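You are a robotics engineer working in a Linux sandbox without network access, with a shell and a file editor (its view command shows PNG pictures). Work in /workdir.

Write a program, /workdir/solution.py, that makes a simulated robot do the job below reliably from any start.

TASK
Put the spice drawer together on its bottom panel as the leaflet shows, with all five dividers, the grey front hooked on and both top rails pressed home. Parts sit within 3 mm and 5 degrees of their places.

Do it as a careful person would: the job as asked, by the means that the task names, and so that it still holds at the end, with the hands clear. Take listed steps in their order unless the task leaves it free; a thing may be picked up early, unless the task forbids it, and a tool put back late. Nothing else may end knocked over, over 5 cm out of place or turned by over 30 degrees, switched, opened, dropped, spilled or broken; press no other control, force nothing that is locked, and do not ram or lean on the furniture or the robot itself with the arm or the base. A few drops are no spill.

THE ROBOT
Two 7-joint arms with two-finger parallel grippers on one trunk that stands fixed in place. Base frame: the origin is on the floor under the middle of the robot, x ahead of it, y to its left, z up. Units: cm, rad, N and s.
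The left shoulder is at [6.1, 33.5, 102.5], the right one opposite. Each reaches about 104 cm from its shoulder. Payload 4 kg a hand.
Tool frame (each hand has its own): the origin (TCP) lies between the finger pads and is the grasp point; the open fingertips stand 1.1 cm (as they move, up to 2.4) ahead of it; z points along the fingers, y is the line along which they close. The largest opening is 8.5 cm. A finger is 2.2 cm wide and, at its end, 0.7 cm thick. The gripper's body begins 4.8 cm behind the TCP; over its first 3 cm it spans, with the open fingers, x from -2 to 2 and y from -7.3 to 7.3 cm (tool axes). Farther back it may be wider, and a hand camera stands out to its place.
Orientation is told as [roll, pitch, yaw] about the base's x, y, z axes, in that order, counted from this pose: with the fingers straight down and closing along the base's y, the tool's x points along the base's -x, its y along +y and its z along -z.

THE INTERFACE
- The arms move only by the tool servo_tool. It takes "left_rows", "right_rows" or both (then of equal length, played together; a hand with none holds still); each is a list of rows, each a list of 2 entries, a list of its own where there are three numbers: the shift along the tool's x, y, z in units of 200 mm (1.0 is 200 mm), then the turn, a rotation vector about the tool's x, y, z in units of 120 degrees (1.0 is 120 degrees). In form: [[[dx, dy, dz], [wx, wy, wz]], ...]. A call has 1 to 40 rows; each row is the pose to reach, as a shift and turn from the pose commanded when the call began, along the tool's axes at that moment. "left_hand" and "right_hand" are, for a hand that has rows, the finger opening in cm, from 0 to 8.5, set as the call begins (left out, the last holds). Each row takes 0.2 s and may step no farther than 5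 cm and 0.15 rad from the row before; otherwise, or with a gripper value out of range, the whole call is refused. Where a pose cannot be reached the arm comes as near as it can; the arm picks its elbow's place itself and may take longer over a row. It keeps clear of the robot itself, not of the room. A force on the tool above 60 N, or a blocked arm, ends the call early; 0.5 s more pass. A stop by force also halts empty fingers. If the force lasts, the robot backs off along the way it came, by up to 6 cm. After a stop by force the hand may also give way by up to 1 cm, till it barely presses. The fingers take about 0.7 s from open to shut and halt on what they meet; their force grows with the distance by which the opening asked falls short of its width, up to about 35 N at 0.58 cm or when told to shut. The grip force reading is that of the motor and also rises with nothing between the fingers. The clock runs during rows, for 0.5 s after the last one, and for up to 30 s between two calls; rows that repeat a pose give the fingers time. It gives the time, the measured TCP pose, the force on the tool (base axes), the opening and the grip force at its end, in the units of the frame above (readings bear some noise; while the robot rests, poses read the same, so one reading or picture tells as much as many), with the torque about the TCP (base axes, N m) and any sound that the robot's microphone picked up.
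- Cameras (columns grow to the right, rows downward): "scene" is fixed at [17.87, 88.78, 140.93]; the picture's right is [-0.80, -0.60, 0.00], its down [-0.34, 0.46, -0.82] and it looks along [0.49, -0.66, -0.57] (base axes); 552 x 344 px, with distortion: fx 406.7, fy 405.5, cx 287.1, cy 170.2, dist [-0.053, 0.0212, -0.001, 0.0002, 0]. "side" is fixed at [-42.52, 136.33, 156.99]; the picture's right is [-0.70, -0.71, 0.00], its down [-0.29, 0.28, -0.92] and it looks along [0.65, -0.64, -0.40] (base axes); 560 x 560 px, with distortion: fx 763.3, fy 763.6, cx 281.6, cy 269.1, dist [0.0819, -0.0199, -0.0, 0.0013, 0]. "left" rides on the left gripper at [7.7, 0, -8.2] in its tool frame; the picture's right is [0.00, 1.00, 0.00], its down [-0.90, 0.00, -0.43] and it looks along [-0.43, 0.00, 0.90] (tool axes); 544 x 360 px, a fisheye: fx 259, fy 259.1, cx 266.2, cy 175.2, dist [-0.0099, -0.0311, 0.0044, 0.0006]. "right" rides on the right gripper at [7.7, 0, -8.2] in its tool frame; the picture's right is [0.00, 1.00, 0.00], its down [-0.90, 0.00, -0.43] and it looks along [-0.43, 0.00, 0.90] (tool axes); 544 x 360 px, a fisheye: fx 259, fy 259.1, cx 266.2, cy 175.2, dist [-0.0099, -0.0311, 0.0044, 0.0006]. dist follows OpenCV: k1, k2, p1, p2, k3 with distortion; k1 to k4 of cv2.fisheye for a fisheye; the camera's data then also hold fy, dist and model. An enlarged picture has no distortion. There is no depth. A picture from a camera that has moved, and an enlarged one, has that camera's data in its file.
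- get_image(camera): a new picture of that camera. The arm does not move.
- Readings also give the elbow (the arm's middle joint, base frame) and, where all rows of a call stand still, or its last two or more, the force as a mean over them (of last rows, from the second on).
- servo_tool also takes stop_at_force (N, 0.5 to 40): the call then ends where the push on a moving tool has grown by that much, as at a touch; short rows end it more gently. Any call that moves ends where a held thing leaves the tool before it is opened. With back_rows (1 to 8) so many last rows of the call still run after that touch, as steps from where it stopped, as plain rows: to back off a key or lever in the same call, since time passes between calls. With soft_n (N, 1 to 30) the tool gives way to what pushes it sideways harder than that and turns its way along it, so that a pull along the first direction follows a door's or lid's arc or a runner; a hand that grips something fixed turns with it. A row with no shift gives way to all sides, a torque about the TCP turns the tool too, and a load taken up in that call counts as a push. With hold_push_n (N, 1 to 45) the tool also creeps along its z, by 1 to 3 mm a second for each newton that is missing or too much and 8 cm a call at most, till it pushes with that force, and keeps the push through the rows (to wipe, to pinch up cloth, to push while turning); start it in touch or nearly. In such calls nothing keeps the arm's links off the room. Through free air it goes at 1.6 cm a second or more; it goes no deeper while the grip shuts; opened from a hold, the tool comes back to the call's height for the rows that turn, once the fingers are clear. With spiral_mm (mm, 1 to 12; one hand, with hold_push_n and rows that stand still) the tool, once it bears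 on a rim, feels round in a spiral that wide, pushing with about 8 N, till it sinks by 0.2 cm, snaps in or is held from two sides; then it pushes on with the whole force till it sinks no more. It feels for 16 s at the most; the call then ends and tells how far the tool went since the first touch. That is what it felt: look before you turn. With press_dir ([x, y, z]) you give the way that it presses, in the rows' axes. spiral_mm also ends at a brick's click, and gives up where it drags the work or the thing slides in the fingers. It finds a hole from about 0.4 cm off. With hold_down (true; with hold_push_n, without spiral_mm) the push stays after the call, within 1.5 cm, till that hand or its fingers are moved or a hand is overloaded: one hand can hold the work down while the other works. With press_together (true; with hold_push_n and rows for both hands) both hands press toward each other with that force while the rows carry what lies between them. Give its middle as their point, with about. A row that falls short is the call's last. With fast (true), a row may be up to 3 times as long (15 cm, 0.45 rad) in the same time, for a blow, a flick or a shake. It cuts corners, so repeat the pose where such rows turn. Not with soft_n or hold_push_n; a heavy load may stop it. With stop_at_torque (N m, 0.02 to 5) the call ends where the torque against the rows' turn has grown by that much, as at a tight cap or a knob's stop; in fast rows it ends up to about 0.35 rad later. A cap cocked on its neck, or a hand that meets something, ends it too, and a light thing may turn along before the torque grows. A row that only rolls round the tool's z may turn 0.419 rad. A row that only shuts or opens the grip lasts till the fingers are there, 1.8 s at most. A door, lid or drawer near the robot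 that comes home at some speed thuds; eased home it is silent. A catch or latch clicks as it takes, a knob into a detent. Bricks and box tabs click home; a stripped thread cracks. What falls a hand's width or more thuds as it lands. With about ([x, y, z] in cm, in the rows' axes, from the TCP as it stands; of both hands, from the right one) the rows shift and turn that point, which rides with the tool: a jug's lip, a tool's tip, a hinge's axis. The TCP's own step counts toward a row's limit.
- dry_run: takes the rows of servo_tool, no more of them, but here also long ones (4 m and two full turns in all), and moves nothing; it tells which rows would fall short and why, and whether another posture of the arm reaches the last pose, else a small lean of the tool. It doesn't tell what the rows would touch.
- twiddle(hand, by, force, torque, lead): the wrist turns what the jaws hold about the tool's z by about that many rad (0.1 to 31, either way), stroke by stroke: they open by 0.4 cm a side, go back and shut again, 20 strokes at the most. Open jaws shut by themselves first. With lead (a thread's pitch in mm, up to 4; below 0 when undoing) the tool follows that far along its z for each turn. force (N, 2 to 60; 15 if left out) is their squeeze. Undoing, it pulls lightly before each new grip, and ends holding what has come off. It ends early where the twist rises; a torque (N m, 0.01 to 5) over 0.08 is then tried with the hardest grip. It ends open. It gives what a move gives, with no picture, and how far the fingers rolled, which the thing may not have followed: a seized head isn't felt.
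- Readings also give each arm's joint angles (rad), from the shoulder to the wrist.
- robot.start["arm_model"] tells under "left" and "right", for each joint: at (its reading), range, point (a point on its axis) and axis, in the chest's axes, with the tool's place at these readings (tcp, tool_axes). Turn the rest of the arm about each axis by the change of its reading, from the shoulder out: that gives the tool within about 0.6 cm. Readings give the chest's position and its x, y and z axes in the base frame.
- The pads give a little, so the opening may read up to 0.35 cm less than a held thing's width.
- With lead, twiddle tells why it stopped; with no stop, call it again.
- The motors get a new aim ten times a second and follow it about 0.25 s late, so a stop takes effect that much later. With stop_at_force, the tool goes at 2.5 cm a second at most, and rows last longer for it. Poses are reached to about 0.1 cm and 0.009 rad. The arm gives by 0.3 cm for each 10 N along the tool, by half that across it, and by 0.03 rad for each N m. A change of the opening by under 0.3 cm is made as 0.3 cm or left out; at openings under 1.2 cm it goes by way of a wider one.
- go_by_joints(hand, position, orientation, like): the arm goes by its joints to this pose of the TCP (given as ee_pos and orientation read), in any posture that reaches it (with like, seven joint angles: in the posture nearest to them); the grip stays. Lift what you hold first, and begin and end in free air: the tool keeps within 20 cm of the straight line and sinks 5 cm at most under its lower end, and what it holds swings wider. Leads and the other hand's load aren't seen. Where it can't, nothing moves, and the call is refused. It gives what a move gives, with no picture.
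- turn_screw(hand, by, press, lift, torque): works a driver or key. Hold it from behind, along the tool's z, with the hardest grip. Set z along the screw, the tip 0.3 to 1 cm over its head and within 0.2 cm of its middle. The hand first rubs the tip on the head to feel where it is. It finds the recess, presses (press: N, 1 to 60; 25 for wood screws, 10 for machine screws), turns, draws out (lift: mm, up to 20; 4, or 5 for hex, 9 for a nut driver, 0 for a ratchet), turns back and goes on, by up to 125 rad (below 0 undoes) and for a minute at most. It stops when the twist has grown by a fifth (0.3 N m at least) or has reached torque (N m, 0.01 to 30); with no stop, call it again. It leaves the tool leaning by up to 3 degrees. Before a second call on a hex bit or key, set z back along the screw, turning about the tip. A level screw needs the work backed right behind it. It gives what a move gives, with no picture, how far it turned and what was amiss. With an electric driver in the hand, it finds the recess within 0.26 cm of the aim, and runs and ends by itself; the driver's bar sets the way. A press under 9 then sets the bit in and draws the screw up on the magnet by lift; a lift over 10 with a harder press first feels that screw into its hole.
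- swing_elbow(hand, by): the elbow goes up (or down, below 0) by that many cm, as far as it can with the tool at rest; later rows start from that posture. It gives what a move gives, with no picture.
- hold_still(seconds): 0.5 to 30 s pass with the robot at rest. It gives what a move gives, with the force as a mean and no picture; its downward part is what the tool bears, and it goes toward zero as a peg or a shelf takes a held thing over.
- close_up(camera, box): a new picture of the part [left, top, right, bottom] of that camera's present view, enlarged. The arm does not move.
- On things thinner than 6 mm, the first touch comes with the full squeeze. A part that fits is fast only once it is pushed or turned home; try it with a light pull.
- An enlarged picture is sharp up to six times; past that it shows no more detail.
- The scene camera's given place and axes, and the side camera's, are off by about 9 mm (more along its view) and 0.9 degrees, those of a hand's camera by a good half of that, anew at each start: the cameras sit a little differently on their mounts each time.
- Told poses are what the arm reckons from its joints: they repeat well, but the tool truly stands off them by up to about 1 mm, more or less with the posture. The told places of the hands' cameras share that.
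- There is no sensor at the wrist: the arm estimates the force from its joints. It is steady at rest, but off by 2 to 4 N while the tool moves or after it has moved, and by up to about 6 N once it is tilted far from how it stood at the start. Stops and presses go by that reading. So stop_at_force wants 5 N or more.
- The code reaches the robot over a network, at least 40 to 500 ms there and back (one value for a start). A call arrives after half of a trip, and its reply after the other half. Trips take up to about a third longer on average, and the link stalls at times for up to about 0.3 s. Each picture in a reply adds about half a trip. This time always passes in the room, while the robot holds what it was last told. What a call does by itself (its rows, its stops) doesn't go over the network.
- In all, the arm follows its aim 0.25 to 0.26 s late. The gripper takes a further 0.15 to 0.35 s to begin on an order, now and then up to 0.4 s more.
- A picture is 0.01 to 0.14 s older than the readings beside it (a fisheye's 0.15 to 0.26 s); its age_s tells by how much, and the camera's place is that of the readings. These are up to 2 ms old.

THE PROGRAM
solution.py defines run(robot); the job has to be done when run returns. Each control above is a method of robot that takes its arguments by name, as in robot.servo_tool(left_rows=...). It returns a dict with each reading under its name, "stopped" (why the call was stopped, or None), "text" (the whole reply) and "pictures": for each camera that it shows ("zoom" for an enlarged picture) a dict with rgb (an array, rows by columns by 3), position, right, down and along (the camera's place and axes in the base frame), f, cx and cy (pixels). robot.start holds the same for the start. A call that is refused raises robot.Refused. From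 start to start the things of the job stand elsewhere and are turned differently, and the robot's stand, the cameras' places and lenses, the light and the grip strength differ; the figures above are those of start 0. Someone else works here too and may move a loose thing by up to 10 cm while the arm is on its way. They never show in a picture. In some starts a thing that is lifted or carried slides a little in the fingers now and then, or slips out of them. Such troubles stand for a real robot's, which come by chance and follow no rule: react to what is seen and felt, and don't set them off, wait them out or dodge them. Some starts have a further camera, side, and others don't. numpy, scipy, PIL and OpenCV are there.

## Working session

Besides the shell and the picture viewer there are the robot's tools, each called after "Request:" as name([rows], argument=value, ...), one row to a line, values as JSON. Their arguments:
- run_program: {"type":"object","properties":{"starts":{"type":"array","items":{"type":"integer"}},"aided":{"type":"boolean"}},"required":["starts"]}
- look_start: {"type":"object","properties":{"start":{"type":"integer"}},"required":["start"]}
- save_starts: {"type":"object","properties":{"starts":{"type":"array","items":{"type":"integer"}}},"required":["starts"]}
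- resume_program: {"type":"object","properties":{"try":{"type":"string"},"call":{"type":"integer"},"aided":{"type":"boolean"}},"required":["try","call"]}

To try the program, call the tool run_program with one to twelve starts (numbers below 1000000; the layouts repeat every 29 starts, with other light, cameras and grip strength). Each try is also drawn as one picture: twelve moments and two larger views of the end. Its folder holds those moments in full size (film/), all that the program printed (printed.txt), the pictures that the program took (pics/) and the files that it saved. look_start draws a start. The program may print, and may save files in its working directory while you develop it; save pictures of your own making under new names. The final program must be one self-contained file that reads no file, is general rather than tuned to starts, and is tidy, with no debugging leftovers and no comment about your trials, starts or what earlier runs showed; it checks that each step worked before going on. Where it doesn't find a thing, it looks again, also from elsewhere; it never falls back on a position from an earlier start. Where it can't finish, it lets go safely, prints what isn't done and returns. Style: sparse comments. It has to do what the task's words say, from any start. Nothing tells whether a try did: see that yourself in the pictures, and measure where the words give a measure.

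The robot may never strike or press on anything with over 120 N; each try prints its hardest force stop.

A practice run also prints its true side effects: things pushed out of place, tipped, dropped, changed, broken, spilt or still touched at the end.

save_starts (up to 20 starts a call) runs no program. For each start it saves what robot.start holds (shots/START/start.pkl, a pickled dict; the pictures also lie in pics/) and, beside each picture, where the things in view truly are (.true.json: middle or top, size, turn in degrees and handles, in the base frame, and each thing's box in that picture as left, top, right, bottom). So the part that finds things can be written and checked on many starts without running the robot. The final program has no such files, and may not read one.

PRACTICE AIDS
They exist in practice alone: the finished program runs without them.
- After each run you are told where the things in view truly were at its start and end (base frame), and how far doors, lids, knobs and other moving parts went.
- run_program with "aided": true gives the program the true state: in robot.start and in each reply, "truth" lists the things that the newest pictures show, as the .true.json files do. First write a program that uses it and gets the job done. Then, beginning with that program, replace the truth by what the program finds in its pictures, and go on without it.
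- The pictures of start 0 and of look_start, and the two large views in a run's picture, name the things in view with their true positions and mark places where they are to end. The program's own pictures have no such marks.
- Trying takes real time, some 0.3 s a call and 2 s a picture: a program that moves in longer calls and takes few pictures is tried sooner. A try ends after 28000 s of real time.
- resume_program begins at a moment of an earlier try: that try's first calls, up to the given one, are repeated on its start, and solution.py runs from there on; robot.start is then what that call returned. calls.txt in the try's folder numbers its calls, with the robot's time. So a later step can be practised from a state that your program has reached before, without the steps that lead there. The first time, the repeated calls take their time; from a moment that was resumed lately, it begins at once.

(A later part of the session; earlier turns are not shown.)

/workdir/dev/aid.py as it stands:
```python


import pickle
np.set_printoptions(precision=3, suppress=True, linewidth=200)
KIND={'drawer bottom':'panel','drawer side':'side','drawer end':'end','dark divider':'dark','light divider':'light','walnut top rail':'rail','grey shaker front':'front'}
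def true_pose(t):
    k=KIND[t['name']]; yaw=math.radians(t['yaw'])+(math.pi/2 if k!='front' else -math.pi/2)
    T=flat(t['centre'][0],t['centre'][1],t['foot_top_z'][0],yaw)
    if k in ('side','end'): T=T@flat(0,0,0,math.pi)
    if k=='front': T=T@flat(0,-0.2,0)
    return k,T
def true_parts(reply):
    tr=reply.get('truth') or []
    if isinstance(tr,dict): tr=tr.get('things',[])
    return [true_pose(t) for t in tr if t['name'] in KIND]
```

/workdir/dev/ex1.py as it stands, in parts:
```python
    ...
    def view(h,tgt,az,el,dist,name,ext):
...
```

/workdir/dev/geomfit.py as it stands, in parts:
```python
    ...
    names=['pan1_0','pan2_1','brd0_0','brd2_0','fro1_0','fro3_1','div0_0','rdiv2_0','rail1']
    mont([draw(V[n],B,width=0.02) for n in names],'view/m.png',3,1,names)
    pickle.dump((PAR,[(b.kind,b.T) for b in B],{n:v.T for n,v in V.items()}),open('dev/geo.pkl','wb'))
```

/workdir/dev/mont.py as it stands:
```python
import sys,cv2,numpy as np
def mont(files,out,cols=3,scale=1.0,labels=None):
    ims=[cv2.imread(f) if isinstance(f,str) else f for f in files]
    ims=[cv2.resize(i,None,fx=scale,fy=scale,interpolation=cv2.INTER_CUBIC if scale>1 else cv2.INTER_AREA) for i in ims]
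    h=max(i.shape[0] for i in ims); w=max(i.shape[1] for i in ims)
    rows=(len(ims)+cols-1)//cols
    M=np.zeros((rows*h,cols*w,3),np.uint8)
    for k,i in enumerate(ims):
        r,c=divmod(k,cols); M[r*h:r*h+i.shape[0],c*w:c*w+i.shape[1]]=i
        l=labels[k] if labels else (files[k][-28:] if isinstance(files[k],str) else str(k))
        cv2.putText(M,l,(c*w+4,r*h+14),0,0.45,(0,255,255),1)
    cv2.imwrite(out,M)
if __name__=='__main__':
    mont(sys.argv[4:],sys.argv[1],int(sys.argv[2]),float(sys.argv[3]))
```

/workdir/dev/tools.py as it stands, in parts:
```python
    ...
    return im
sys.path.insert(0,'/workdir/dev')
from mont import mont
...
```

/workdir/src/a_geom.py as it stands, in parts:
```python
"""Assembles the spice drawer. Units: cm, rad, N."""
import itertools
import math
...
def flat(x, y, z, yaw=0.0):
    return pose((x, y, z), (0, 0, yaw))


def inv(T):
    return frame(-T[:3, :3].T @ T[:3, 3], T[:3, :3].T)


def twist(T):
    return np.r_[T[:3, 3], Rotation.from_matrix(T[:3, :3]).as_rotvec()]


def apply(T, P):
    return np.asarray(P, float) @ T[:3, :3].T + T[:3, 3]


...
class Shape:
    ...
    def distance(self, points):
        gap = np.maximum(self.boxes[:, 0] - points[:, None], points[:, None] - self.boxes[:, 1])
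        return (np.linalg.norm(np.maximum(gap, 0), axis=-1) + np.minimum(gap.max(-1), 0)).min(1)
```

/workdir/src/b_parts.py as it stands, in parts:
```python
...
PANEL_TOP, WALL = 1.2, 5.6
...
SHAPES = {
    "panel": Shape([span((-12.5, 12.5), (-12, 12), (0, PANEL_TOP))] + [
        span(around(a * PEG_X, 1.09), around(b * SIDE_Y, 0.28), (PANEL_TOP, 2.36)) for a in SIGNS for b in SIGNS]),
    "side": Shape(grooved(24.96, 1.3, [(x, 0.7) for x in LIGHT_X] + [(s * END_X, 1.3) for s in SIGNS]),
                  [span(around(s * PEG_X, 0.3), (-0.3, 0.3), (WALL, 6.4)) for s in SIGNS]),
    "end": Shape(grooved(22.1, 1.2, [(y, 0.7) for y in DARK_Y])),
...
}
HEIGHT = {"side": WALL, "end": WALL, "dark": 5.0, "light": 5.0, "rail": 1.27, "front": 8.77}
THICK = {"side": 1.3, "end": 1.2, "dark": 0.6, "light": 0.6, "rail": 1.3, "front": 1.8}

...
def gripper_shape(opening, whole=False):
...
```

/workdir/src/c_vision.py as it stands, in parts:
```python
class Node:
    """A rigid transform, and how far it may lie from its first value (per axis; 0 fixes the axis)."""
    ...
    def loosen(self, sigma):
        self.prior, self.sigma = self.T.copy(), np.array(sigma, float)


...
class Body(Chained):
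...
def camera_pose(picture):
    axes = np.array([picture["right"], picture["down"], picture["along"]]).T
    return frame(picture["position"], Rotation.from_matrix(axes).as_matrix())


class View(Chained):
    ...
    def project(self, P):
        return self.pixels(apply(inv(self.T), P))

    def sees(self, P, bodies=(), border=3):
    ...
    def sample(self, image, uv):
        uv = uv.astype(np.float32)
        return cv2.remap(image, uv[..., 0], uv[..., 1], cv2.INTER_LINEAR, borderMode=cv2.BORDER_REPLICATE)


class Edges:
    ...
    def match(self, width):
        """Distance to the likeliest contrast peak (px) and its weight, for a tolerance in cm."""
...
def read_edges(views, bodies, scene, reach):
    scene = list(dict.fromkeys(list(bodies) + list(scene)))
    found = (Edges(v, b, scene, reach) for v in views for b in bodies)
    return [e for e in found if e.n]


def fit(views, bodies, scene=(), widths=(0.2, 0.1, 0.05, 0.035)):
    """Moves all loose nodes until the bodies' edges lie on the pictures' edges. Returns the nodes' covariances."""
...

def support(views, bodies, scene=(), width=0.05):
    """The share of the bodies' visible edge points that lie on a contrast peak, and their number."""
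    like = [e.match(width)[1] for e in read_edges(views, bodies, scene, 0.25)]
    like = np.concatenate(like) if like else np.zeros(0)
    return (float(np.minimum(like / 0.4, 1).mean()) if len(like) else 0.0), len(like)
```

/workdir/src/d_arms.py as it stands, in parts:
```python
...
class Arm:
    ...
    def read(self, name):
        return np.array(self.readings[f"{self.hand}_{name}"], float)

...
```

View /workdir/view/m2.png

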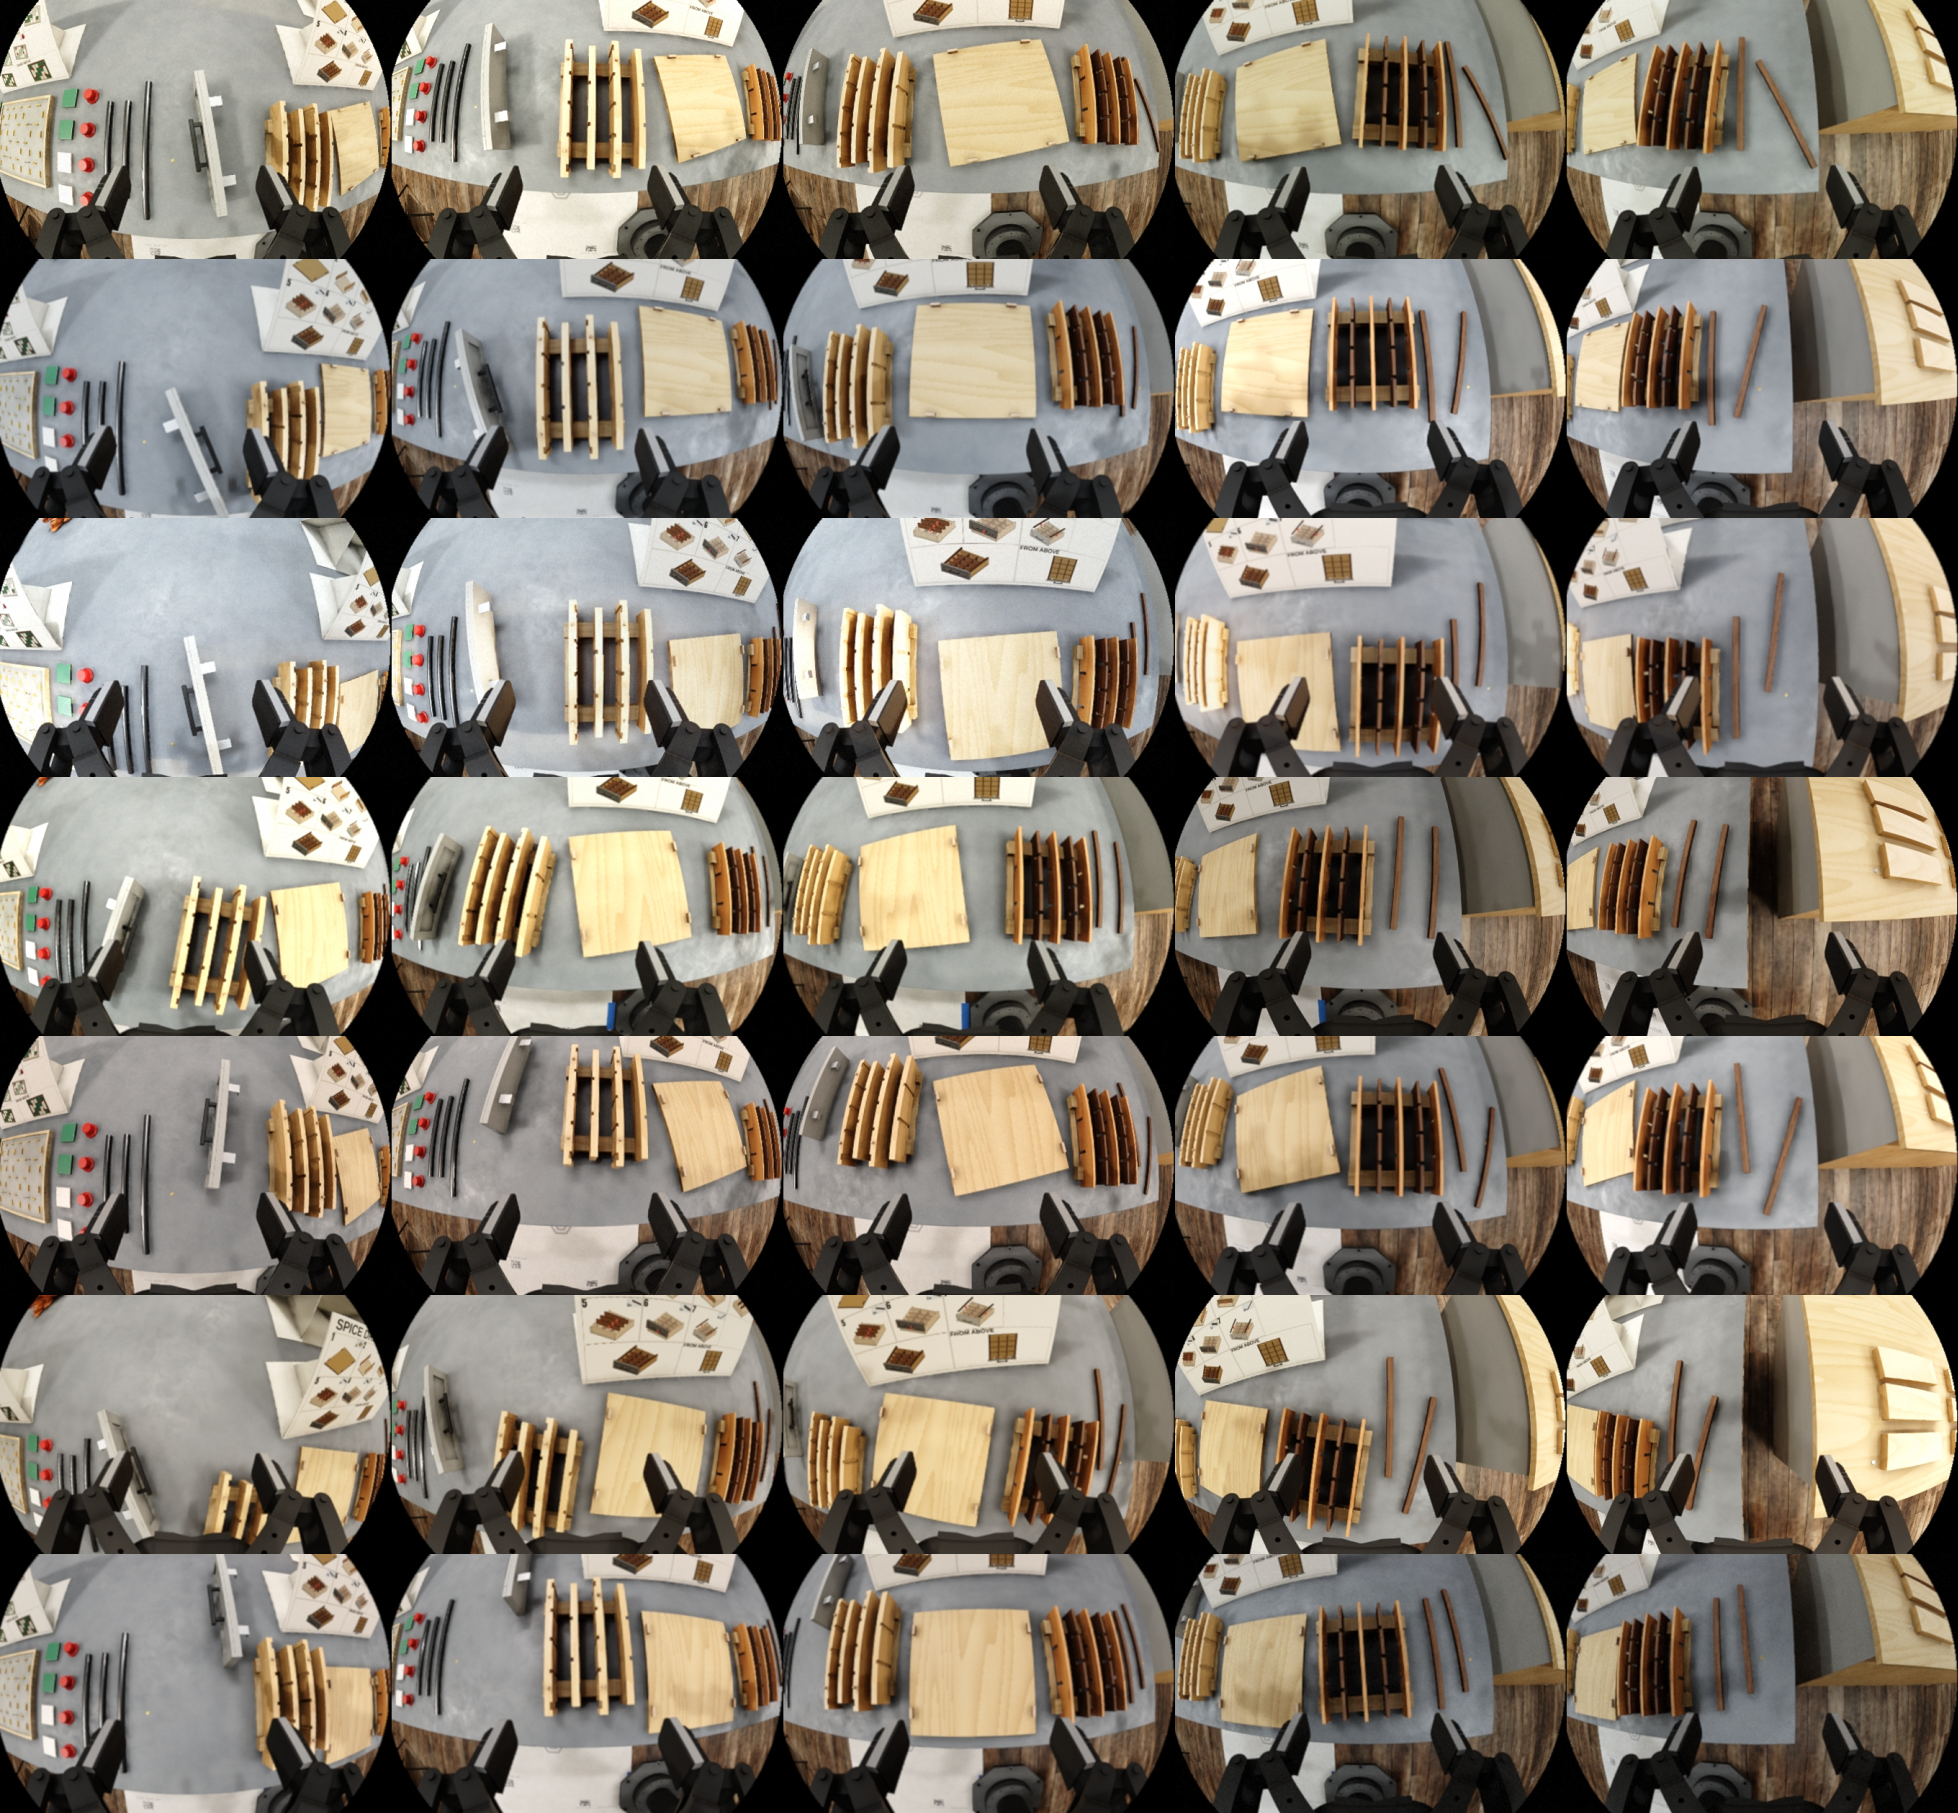

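```bash
cd /workdir; cat > dev/data.py <<'EOF'
import pickle,glob,json,sys,os,time
for f in sorted(glob.glob('/workdir/src/[a-e]_*.py')): exec(open(f).read())
exec(open('/workdir/dev/aid.py').read())
sys.path.insert(0,'/workdir/dev')
from mont import mont
def load(f,calibrate=True):
    d=pickle.load(open(f,'rb'))
    seen=[];bodies=[]
    for t in d['truth']:
        if t['name'] in KIND:
            k,T=true_pose(t)
            if any(k==b.kind and np.linalg.norm(T[:3,3]-b.T[:3,3])<0.5 for b in bodies): continue
            bodies.append(Body(SHAPES[k],[Node(T,(0.05,0.05,0,0,0,0.01))],k))
    mounts={};views={}
    for e in d['log']:
        m=mounts.setdefault(e['hand'],Node(e['told'],(0.5,0.5,0.5,0.01,0.01,0.01)))
        tool=Node(camera_pose(e['picture'])@inv(e['told']))
        views[e['name']]=View(e['picture'],[tool,m],[Body(gripper_shape(8.5),[tool])])
    if calibrate:
        c=f.replace('log.pkl','cal.pkl')
        if os.path.exists(c):
            ms,Ts=pickle.load(open(c,'rb'))
            for h in ms: mounts[h].T=ms[h]
            for b,T in zip(bodies,Ts): b.chain[0].T=T
        else:
            big=[b for b in bodies if b.kind in('panel',)]
            fit(list(views.values()),big,bodies,widths=(0.8,0.4,0.2))
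            fit(list(views.values()),bodies,widths=(0.2,0.1,0.05))
            pickle.dump(({h:m.T for h,m in mounts.items()},[b.T for b in bodies]),open(c,'wb'))
        for m in mounts.values(): m.loosen((0,)*6)
    return d,bodies,views
FILES=sorted(glob.glob('/workdir/runs/01[34]_*/log.pkl'))
def overlay(view,bodies,scene=(),up=1,width=0.05):
    im=cv2.resize(view.rgb[:,:,::-1].astype(np.uint8),None,fx=up,fy=up,interpolation=cv2.INTER_CUBIC)
    for e in read_edges([view],bodies,scene,0.25):
        m,w=e.match(width)
        for uv,n,ww in zip(e.uv,e.normal,w):
            t=np.array([n[1],-n[0]])*2.0/up
            a=((uv-t+0.5)*up-0.5)*16; b=((uv+t+0.5)*up-0.5)*16
            cv2.line(im,tuple(map(int,a)),tuple(map(int,b)),(0,255,0) if ww>0.2 else (0,0,255),1,cv2.LINE_AA,4)
    return im
EOF
cat > dev/t6.py <<'EOF'
exec(open('/workdir/dev/data.py').read())
out={}
for f in FILES:
    d,bodies,views=load(f)
    s=[]
    for n,v in views.items():
        L=np.log(v.rgb+8)
        ch=np.stack([L[...,0]-L[...,2],L[...,1]-(L[...,0]+L[...,2])/2,L.mean(-1)],-1)
        ok=(v.rgb.mean(-1)>60)&(np.abs(ch[...,0])<0.3)
        bench=np.median(ch[ok],0)
        out.setdefault('bench',[]).append(bench)
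        for b in bodies:
            h=HEIGHT.get(b.kind,1.2)
            P=apply(b.T,[(x,-0.15 if b.kind in('side','end') else 0,h) for x in np.linspace(-10,10,30)])
            k=v.sees(P+[0,0,0.05],bodies)
            if k.mean()<0.9 or np.linalg.norm((b.T[:3,3]-v.T[:3,3])[:2])>25: continue
            c=np.median(v.sample(ch,v.project(P[k])[None])[0],0)
            out.setdefault(b.kind,[]).append(c-bench)
    print(f[14:26],[round(support([v],bodies)[0],2) for v in views.values()])
for k,v in out.items(): print(k,len(v),np.percentile(v,[0,5,50,95,100],axis=0).T.round(2).tolist())
EOF
python3 dev/t6.py
```

```text
013_start29/ [0.92, 0.91, 0.93, 0.93, 0.94]
013_start32/ [0.89, 0.92, 0.9, 0.93, 0.93]
013_start38/ [0.95, 0.91, 0.94, 0.89, 0.94]
013_start47/ [0.91, 0.93, 0.91, 0.96, 0.95]
014_start30/ [0.96, 0.9, 0.91, 0.94, 0.94]
014_start31/ [0.94, 0.95, 0.95, 0.94, 0.95]
014_start33/ [0.94, 0.9, 0.94, 0.91, 0.91]
014_start35/ [0.93, 0.93, 0.93, 0.93, 0.94]
014_start37/ [0.96, 0.94, 0.93, 0.95, 0.96]
014_start40/ [0.91, 0.94, 0.93, 0.93, 0.94]
014_start42/ [0.93, 0.91, 0.89, 0.9, 0.94]
014_start50/ [0.93, 0.93, 0.81, 0.92, 0.91]
014_start52/ [0.96, 0.91, 0.93, 0.92, 0.94]
014_start53/ [0.91, 0.91, 0.92, 0.92, 0.95]
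014_start55/ [0.96, 0.92, 0.94, 0.88, 0.92]
014_start56/ [0.9, 0.84, 0.9, 0.88, 0.93]
bench 80 [[-0.13, -0.07, 0.04, 0.08, 0.14], [-0.02, -0.01, 0.01, 0.04, 0.04], [4.77, 4.84, 5.1, 5.28, 5.34]]
dark 54 [[0.33, 0.41, 0.56, 0.69, 0.72], [-0.06, -0.05, -0.02, -0.0, 0.01], [-0.67, -0.58, -0.44, -0.27, -0.25]]
light 72 [[0.42, 0.47, 0.55, 0.66, 0.78], [0.02, 0.03, 0.05, 0.08, 0.1], [-0.05, 0.02, 0.14, 0.27, 0.32]]
rail 50 [[0.45, 0.49, 0.6, 0.71, 0.74], [-0.04, -0.03, -0.01, 0.01, 0.02], [-0.59, -0.52, -0.41, -0.35, -0.33]]
side 34 [[0.1, 0.12, 0.26, 0.39, 0.41], [0.02, 0.02, 0.05, 0.1, 0.1], [0.19, 0.19, 0.28, 0.36, 0.4]]
end 45 [[0.1, 0.16, 0.29, 0.41, 0.44], [0.02, 0.03, 0.05, 0.09, 0.1], [0.11, 0.17, 0.26, 0.35, 0.38]]
front 20 [[0.0, 0.01, 0.05, 0.08, 0.08], [-0.0, -0.0, 0.0, 0.01, 0.01], [0.15, 0.18, 0.22, 0.3, 0.38]]
panel 24 [[0.2, 0.22, 0.3, 0.38, 0.39], [0.04, 0.04, 0.06, 0.09, 0.1], [0.11, 0.15, 0.25, 0.36, 0.37]]
```

```bash
cd /workdir; python3 - <<'EOF'
s=open('src/c_vision.py').read()
old=s[s.index('def support('):]
new='''def support(views, bodies, scene=(), width=0.05):
    """The share of the bodies' visible edges that lie on contrast peaks; each axis of a body counts alike."""
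    edges = read_edges(views, bodies, scene, 0.25)
    if sum(e.n for e in edges) < 12:
        return 0.0
    like = np.minimum(np.concatenate([e.match(width)[1] for e in edges]) / 0.4, 1)
    axis = np.concatenate([e.body.shape.along[e.index].argmax(1) for e in edges])
    counts = np.bincount(axis, minlength=3)
    weights = np.minimum(counts, 8) * [1, 1, 0.5]
    return float(np.bincount(axis, like, 3) / np.maximum(counts, 1) @ weights / weights.sum())
'''
s=s.replace(old,new)
open('src/c_vision.py','w').write(s)
s=open('src/b_parts.py').read()
s=s.replace('''HEIGHT = {"side": WALL,''','''HEIGHT = {"panel": PANEL_TOP, "side": WALL,''').replace('''THICK = {"side": 1.3,''','''THICK = {"panel": 24.0, "side": 1.3,''')
open('src/b_parts.py','w').write(s)
EOF
cat > src/e_find.py <<'EOF'


# Warmth (log of red over blue) and lightness of each part's top, counted from those of the bench.
TINT = {"panel": (0.3, 0.25), "side": (0.28, 0.27), "end": (0.28, 0.27), "dark": (0.56, -0.43),
        "light": (0.57, 0.14), "rail": (0.6, -0.42), "front": (0.04, 0.24)}


def tints(view):
    logs = np.log(view.rgb + 8)
    both = np.dstack([logs[..., 0] - logs[..., 2], logs.mean(-1)])
    greyish = (both[..., 1] > 4.2) & (np.abs(both[..., 0]) < 0.2)
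    return both - (np.median(both[greyish], 0) if greyish.mean() > 0.05 else np.float32([0, 5.1]))


def tint_match(both, kind):
    return np.exp(-0.5 * (((both - np.float32(TINT[kind])) / np.float32([0.17, 0.24])) ** 4).sum(-1))


def from_above(view, image, z, step, radius):
    """The image as it would look from above if all lay at height z, the part of it in sight, and its middle."""
    middle = view.T[:2, 3] + 6 * view.T[:2, 2] - 4 * view.T[:2, 1]
    ticks = np.arange(-round(radius / step), round(radius / step) + 1) * step
    grid = np.dstack([*np.meshgrid(middle[0] + ticks, middle[1] + ticks), np.full((len(ticks),) * 2, z)])
    few = grid[::4, ::4]
    seen = view.sees(few.reshape(-1, 3)).reshape(few.shape[:2]).astype(np.float32)
    return view.sample(image, view.project(grid)), cv2.resize(seen, grid.shape[:2]), middle


def rectangles(view, kind, z, length, width, count):
    """Places (x, y, yaw) where the picture shows a level rectangle of this size and the part's tint at height z."""
    step = 0.2 if width < 10 else 0.4
    image, seen, middle = from_above(view, tints(view), z, step, 38)
    dx, dy = (cv2.Sobel(image, cv2.CV_32F, *d) / 8 for d in ((1, 0), (0, 1)))
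    power = (dx**2 + dy**2).sum(-1) + 0.025**2
    straight, diagonal = (dx**2 - dy**2).sum(-1) / power * seen, 2 * (dx * dy).sum(-1) / power * seen
    colour = tint_match(image, kind) * seen + 0.5 * (1 - seen)
    size = image.shape[0]
    long, wide = round(length / step), max(1, round(width / step))
    a, b = round(length / 2 / step), width / 2 / step
    found = []
    for yaw in np.arange(0, math.pi, 0.03):
        turn = cv2.getRotationMatrix2D(((size - 1) / 2,) * 2, math.degrees(yaw), 1)
        across = cv2.warpAffine(straight * math.cos(2 * yaw) + diagonal * math.sin(2 * yaw), turn, (size, size))
        hidden = 0.35 * (1 - cv2.warpAffine(seen, turn, (size, size)))
        lines = np.maximum(-across, hidden)
        flanks = cv2.dilate(cv2.blur(lines, (long - 3, 1)), np.ones((2, 1)))
        beyond = cv2.blur(lines, (round(1.2 / step), 1))
        tips = cv2.dilate(cv2.blur(np.maximum(across, hidden), (1, max(1, wide - 2))), np.ones((1, 3)))
        up, down, past = math.ceil(b), -math.floor(b), a + round(0.9 / step)
        score = np.minimum(np.roll(flanks, up, 0), np.roll(flanks, down, 0))
        score += 0.35 * (np.roll(tips, a, 1) + np.roll(tips, -a, 1))
        beyond = np.minimum(np.roll(beyond, round(b), 0), np.roll(beyond, -round(b), 0))
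        score -= 0.15 * (np.roll(beyond, past, 1) + np.roll(beyond, -past, 1))
        score *= cv2.blur(cv2.warpAffine(colour, turn, (size, size)), (long - 3, max(1, wide - 2)))
        peaks = np.argwhere((score > 0.45) & (score == cv2.dilate(score, np.ones((5, 9)))))
        for row, column in peaks:
            place = apply(flat(*middle, 0, yaw), np.array([column - (size - 1) / 2, row - (size - 1) / 2, 0]) * step)
            found.append((score[row, column], place[0], place[1], yaw))
    kept = []
    for _, x, y, yaw in sorted(found, reverse=True):
        offsets = [apply(inv(flat(k[0], k[1], 0, k[2])), (x, y, 0)) for k in kept]
        if not any(abs(d[0]) < 1.2 and abs(d[1]) < 0.5 + width / 4 and abs(math.sin(yaw - k[2])) < 0.2
                   for d, k in zip(offsets, kept)):
            kept.append((x, y, yaw))
        if len(kept) == count:
            break
    return kept


def top_only(shape, z):
    top = copy.copy(shape)
    keep = shape.points[:, 2] > z
    top.points, top.along, top.normals = shape.points[keep], shape.along[keep], shape.normals[keep]
    return top


def overlap(a, b):
    return (b.shape.distance(apply(inv(b.T) @ a.T, a.shape.points[::3])) < 0.15).mean() > 0.15


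def standing(views, kind, floor, scene, count):
    """Upright parts of one kind with their undersides near the height floor, each with its score, best first."""
    shape = SHAPES[kind]
    outline = top_only(shape, HEIGHT[kind] - 0.8) if kind in ("side", "end", "dark", "light") else shape
    turns = {"side": (0, 2), "end": (0, 2), "front": (0, 2), "panel": (0, 1)}.get(kind, (0,))
    found = []
    for view in views:
        for x, y, yaw in rectangles(view, kind, floor + HEIGHT[kind], 2 * shape.hi[0], THICK[kind], count):
            for turn in turns:
                T = flat(x, y, floor, yaw + turn * math.pi / 2)
                if any(np.abs(twist(inv(T) @ b.T) * [1, 2, 0, 0, 0, 10]).max() < 0.5 for _, b in found):
                    continue
                body = Body(outline, [Node(T, (0.4, 0.3, 0.7 if kind == "panel" else 0.1, 0, 0, 0.02))], kind)
                near = [v for v in views if v is view or np.linalg.norm(v.T[:2, 3] - (x, y)) < 26]
                fit(near, [body], scene, widths=(0.5, 0.25, 0.1, 0.05) if kind == "panel" else (0.2, 0.1, 0.05))
                found.append((support(near, [body], scene), body))
                body.shape = shape
    return sorted(found, key=lambda f: -f[0])
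EOF
sed -i 's/^import itertools/import copy\nimport itertools/' src/a_geom.py
cat > dev/t7.py <<'EOF'
exec(open('/workdir/dev/data.py').read())
FL={'panel':74,'side':74.8,'end':74.8,'dark':74.8,'light':74.8,'rail':74,'front':74}
N={'panel':1,'side':2,'end':2,'dark':2,'light':3,'rail':2,'front':1}
VW={'panel':['l0'],'side':['l1'],'end':['l1'],'dark':['r1'],'light':['r1'],'rail':['r0','r1'],'front':['l2','l1']}
kinds=sys.argv[1].split(',') if len(sys.argv)>1 else list(FL)
for f in FILES:
    d,bodies,views=load(f)
    line=f[18:25]
    for k in kinds:
        t=time.time()
        found=standing([views[n] for n in VW[k]],k,FL[k],[],N[k]+3)
        s=''
        for sc,b in found[:N[k]+2]:
            ok=False
            for tb in bodies:
                if tb.kind==k:
                    e=twist(inv(tb.T)@b.T)
                    a=abs(e[5]) if k in('side','end','front') else abs(math.remainder(e[5],math.pi))
                    ok|=np.linalg.norm(e[:2])<0.5 and a<0.03
            s+=f" {sc:.2f}{'+' if ok else '-'}"
        line+=f" | {k}{s} ({time.time()-t:.1f})"
    print(line,flush=True)
EOF
python3 dev/t7.py
```

```text
start29 | panel 0.92+ 0.92+ 0.51- (0.2) | side 1.00+ 0.92+ 0.63- 0.58- (0.4) | end 0.98+ 0.95+ 0.75- 0.75- (0.4) | dark 0.98+ 0.94+ 0.73- 0.46- (0.3) | light 1.00+ 1.00+ 1.00+ 0.79- 0.58- (0.3) | rail 1.00+ 1.00+ 0.65- 0.65- (0.7) | front 0.97+ 0.66- 0.45- (0.8)
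start32 | panel 0.95+ 0.95+ 0.53- (0.2) | side 0.97+ 0.65- 0.62- 0.62- (0.4) | end 1.00+ 1.00+ 0.75- 0.73- (0.4) | dark 0.94+ 0.51- 0.49- 0.45- (0.3) | light 1.00+ 0.99+ 0.99+ 0.70- 0.60- (0.3) | rail 1.00+ 0.99+ 0.99+ 0.63- (0.7) | front 0.97+ 0.57- 0.49- (0.8)
start38 | panel 0.88+ 0.61- 0.53- (0.2) | side 0.99+ 0.95+ 0.64- 0.56- (0.4) | end 1.00+ 0.97+ 0.73- 0.69- (0.4) | dark 0.99+ 0.99+ 0.48- 0.44- (0.3) | light 1.00+ 1.00+ 1.00+ 0.81- 0.71- (0.3) | rail 1.00+ 1.00+ 0.87- 0.74- (0.7) | front 0.94+ 0.61- 0.40- (0.8)
start47 | panel 0.95+ 0.95+ 0.54- (0.2) | side 0.99+ 0.97+ 0.66- 0.59- (0.4) | end 1.00+ 0.97+ 0.79- 0.78- (0.4) | dark 0.98+ 0.97+ 0.50- 0.42- (0.3) | light 1.00+ 1.00+ 1.00+ 0.80- 0.77- (0.3) | rail 0.99+ 0.95+ 0.80- 0.61- (0.7) | front 0.98+ 0.77- 0.56- (0.8)
start30 | panel 0.93+ 0.59- 0.59- (0.2) | side 1.00+ 0.98+ 0.62- 0.58- (0.4) | end 1.00+ 0.99+ 0.74- 0.71- (0.4) | dark 0.97+ 0.96+ 0.46- 0.44- (0.3) | light 1.00+ 1.00+ 0.97+ 0.71- 0.66- (0.3) | rail 1.00+ 0.99+ 0.70- 0.64- (0.7) | front 0.94+ 0.94+ 0.60- (0.9)
start31 | panel 0.96+ 0.96+ 0.56- (0.2) | side 0.98+ 0.98+ 0.66- 0.62- (0.4) | end 1.00+ 1.00+ 0.75- 0.68- (0.4) | dark 0.92+ 0.56- 0.46- 0.46- (0.3) | light 0.99+ 0.97+ 0.65- 0.64- 0.63- (0.3) | rail 0.99+ 0.98+ 0.69- 0.66- (0.7) | front 0.96+ 0.63- 0.48- (0.8)
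start33 | panel 0.90+ 0.90+ 0.65- (0.2) | side 0.96+ 0.91+ 0.61- 0.54- (0.4) | end 1.00+ 1.00+ 0.72- 0.72- (0.4) | dark 0.98+ 0.97+ 0.68- 0.51- (0.3) | light 1.00+ 1.00+ 1.00+ 0.77- 0.64- (0.3) | rail 1.00+ 1.00+ 1.00+ 0.76- (0.7) | front 0.93+ 0.62- 0.58- (0.8)
start35 | panel 0.92+ 0.61- 0.61- (0.2) | side 1.00+ 0.96+ 0.59- 0.59- (0.4) | end 0.99+ 0.95+ 0.74- 0.71- (0.4) | dark 0.99+ 0.97+ 0.60- 0.60- (0.3) | light 1.00+ 1.00+ 1.00+ 0.77- 0.76- (0.3) | rail 1.00+ 1.00+ 0.82- 0.64- (0.7) | front 0.96+ 0.67- 0.57- (0.8)
start37 | panel 0.91+ 0.91+ 0.58- (0.2) | side 1.00+ 0.99+ 0.61- 0.59- (0.4) | end 0.99+ 0.98+ 0.73- 0.73- (0.4) | dark 1.00+ 0.92+ 0.49- 0.41- (0.3) | light 1.00+ 1.00+ 0.99+ 0.62- 0.59- (0.3) | rail 1.00+ 1.00+ 1.00+ 1.00+ (0.7) | front 0.99+ 0.67- 0.67- (0.8)
start40 | panel 0.95+ 0.53- 0.49- (0.2) | side 1.00+ 0.98+ 0.63- 0.63- (0.4) | end 0.99+ 0.99+ 0.72- 0.71- (0.4) | dark 0.96+ 0.91+ 0.46- 0.44- (0.3) | light 1.00+ 1.00+ 0.99+ 0.51- 0.44- (0.3) | rail 1.00+ 1.00+ 0.62- 0.58- (0.7) | front 0.96+ 0.65- 0.50- (0.8)
start42 | panel 0.91+ 0.91+ 0.67- (0.2) | side 0.99+ 0.99+ 0.62- 0.56- (0.4) | end 1.00+ 0.99+ 0.74- 0.72- (0.4) | dark 0.96+ 0.96+ 0.48- 0.47- (0.3) | light 1.00+ 0.92+ 0.85+ 0.62- 0.47- (0.3) | rail 1.00+ 1.00+ 0.63- 0.60- (0.7) | front 0.94+ 0.58- 0.52- (0.8)
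start50 | panel 0.96+ 0.96+ 0.63- (0.2) | side 1.00+ 0.96+ 0.59- 0.58- (0.4) | end 1.00+ 0.99+ 0.80- 0.72- (0.4) | dark 0.97+ 0.94+ 0.45- 0.44- (0.3) | light 1.00+ 1.00+ 1.00+ 0.84- 0.63- (0.3) | rail 1.00+ 1.00+ 0.76- 0.69- (0.7) | front 0.91+ 0.58- 0.52- (0.8)
start52 | panel 0.95+ 0.94+ 0.55- (0.2) | side 0.98+ 0.63- 0.61- 0.56- (0.4) | end 1.00+ 1.00+ 0.80- 0.71- (0.4) | dark 1.00+ 0.96+ 0.63- 0.52- (0.3) | light 1.00+ 0.99+ 0.99+ 0.73- 0.68- (0.3) | rail 1.00+ 1.00+ 0.74- 0.65- (0.6) | front 0.98+ 0.66- 0.47- (0.8)
start53 | panel 0.96+ 0.96+ 0.53- (0.2) | side 1.00+ 0.94+ 0.66- 0.62- (0.4) | end 0.96+ 0.96+ 0.77- 0.73- (0.4) | dark 0.96+ 0.95+ 0.52- 0.42- (0.3) | light 1.00+ 1.00+ 0.99+ 0.65- 0.65- (0.4) | rail 1.00+ 0.99+ 0.79- 0.58- (0.7) | front 0.93+ 0.60- 0.58- (0.9)
start55 | panel 0.90+ 0.90+ 0.57- (0.2) | side 0.97+ 0.60- 0.56- 0.48- (0.4) | end 0.97+ 0.75- 0.66- 0.65- (0.4) | dark 1.00+ 0.65- 0.47- 0.44- (0.3) | light 1.00+ 1.00+ 1.00+ 0.87- 0.70- (0.4) | rail 0.99+ 0.99+ 0.69- 0.52- (0.7) | front 0.92+ 0.59- 0.50- (0.9)
start56 | panel 0.93+ 0.93+ 0.60- (0.2) | side 0.96+ 0.96+ 0.60- 0.58- (0.4) | end 1.00+ 0.98+ 0.74- 0.73- (0.4) | dark 0.97+ 0.94+ 0.55- 0.48- (0.4) | light 1.00+ 0.98+ 0.91+ 0.78- 0.70- (0.4) | rail 1.00+ 0.98+ 0.71- 0.70- (0.7) | front 0.82+ 0.61- 0.34- (0.8)
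```

```bash
cd /workdir; df -h . | tail -1; cat > dev/t8.py <<'EOF'
exec(open('/workdir/dev/data.py').read())
ims=[]
for f in FILES:
    d,bodies,views=load(f)
    P=[b for b in bodies if b.kind=='panel'][0]
    v=views['l0']
    xs=np.arange(30,90,0.2); ys=np.arange(-25,35,0.2)+P.T[1,3]-5
    G=np.dstack([*np.meshgrid(xs[::-1],ys[::-1],indexing='ij'),np.full((len(xs),len(ys)),74)])
    im=v.sample(v.rgb,v.project(G))[:,:,::-1].astype(np.uint8).copy()
    for x in (40,50,60): cv2.line(im,(0,int((90-x)/0.2)),(10,int((90-x)/0.2)),(0,0,255),1)
    cv2.putText(im,f"{f[18:25]} x={P.T[0,3]:.0f}",(5,15),0,0.5,(0,0,255),1)
    ims.append(im)
a=np.vstack([np.hstack(ims[i:i+6]+[ims[0]*0]*(6-len(ims[i:i+6]))) for i in (0,6,12)])
b=[cv2.resize(cv2.imread('runs/012_start1/'+n),(450,450)) for n in('005_scene.png','013_scene.png','020_scene.png','008_hover.png')]
cv2.imwrite('view/m.png',np.vstack([a,np.hstack(b)]))
EOF
python3 dev/t8.py
```

```text
/dev/vda        252G  2.1G   80G   3% /
```

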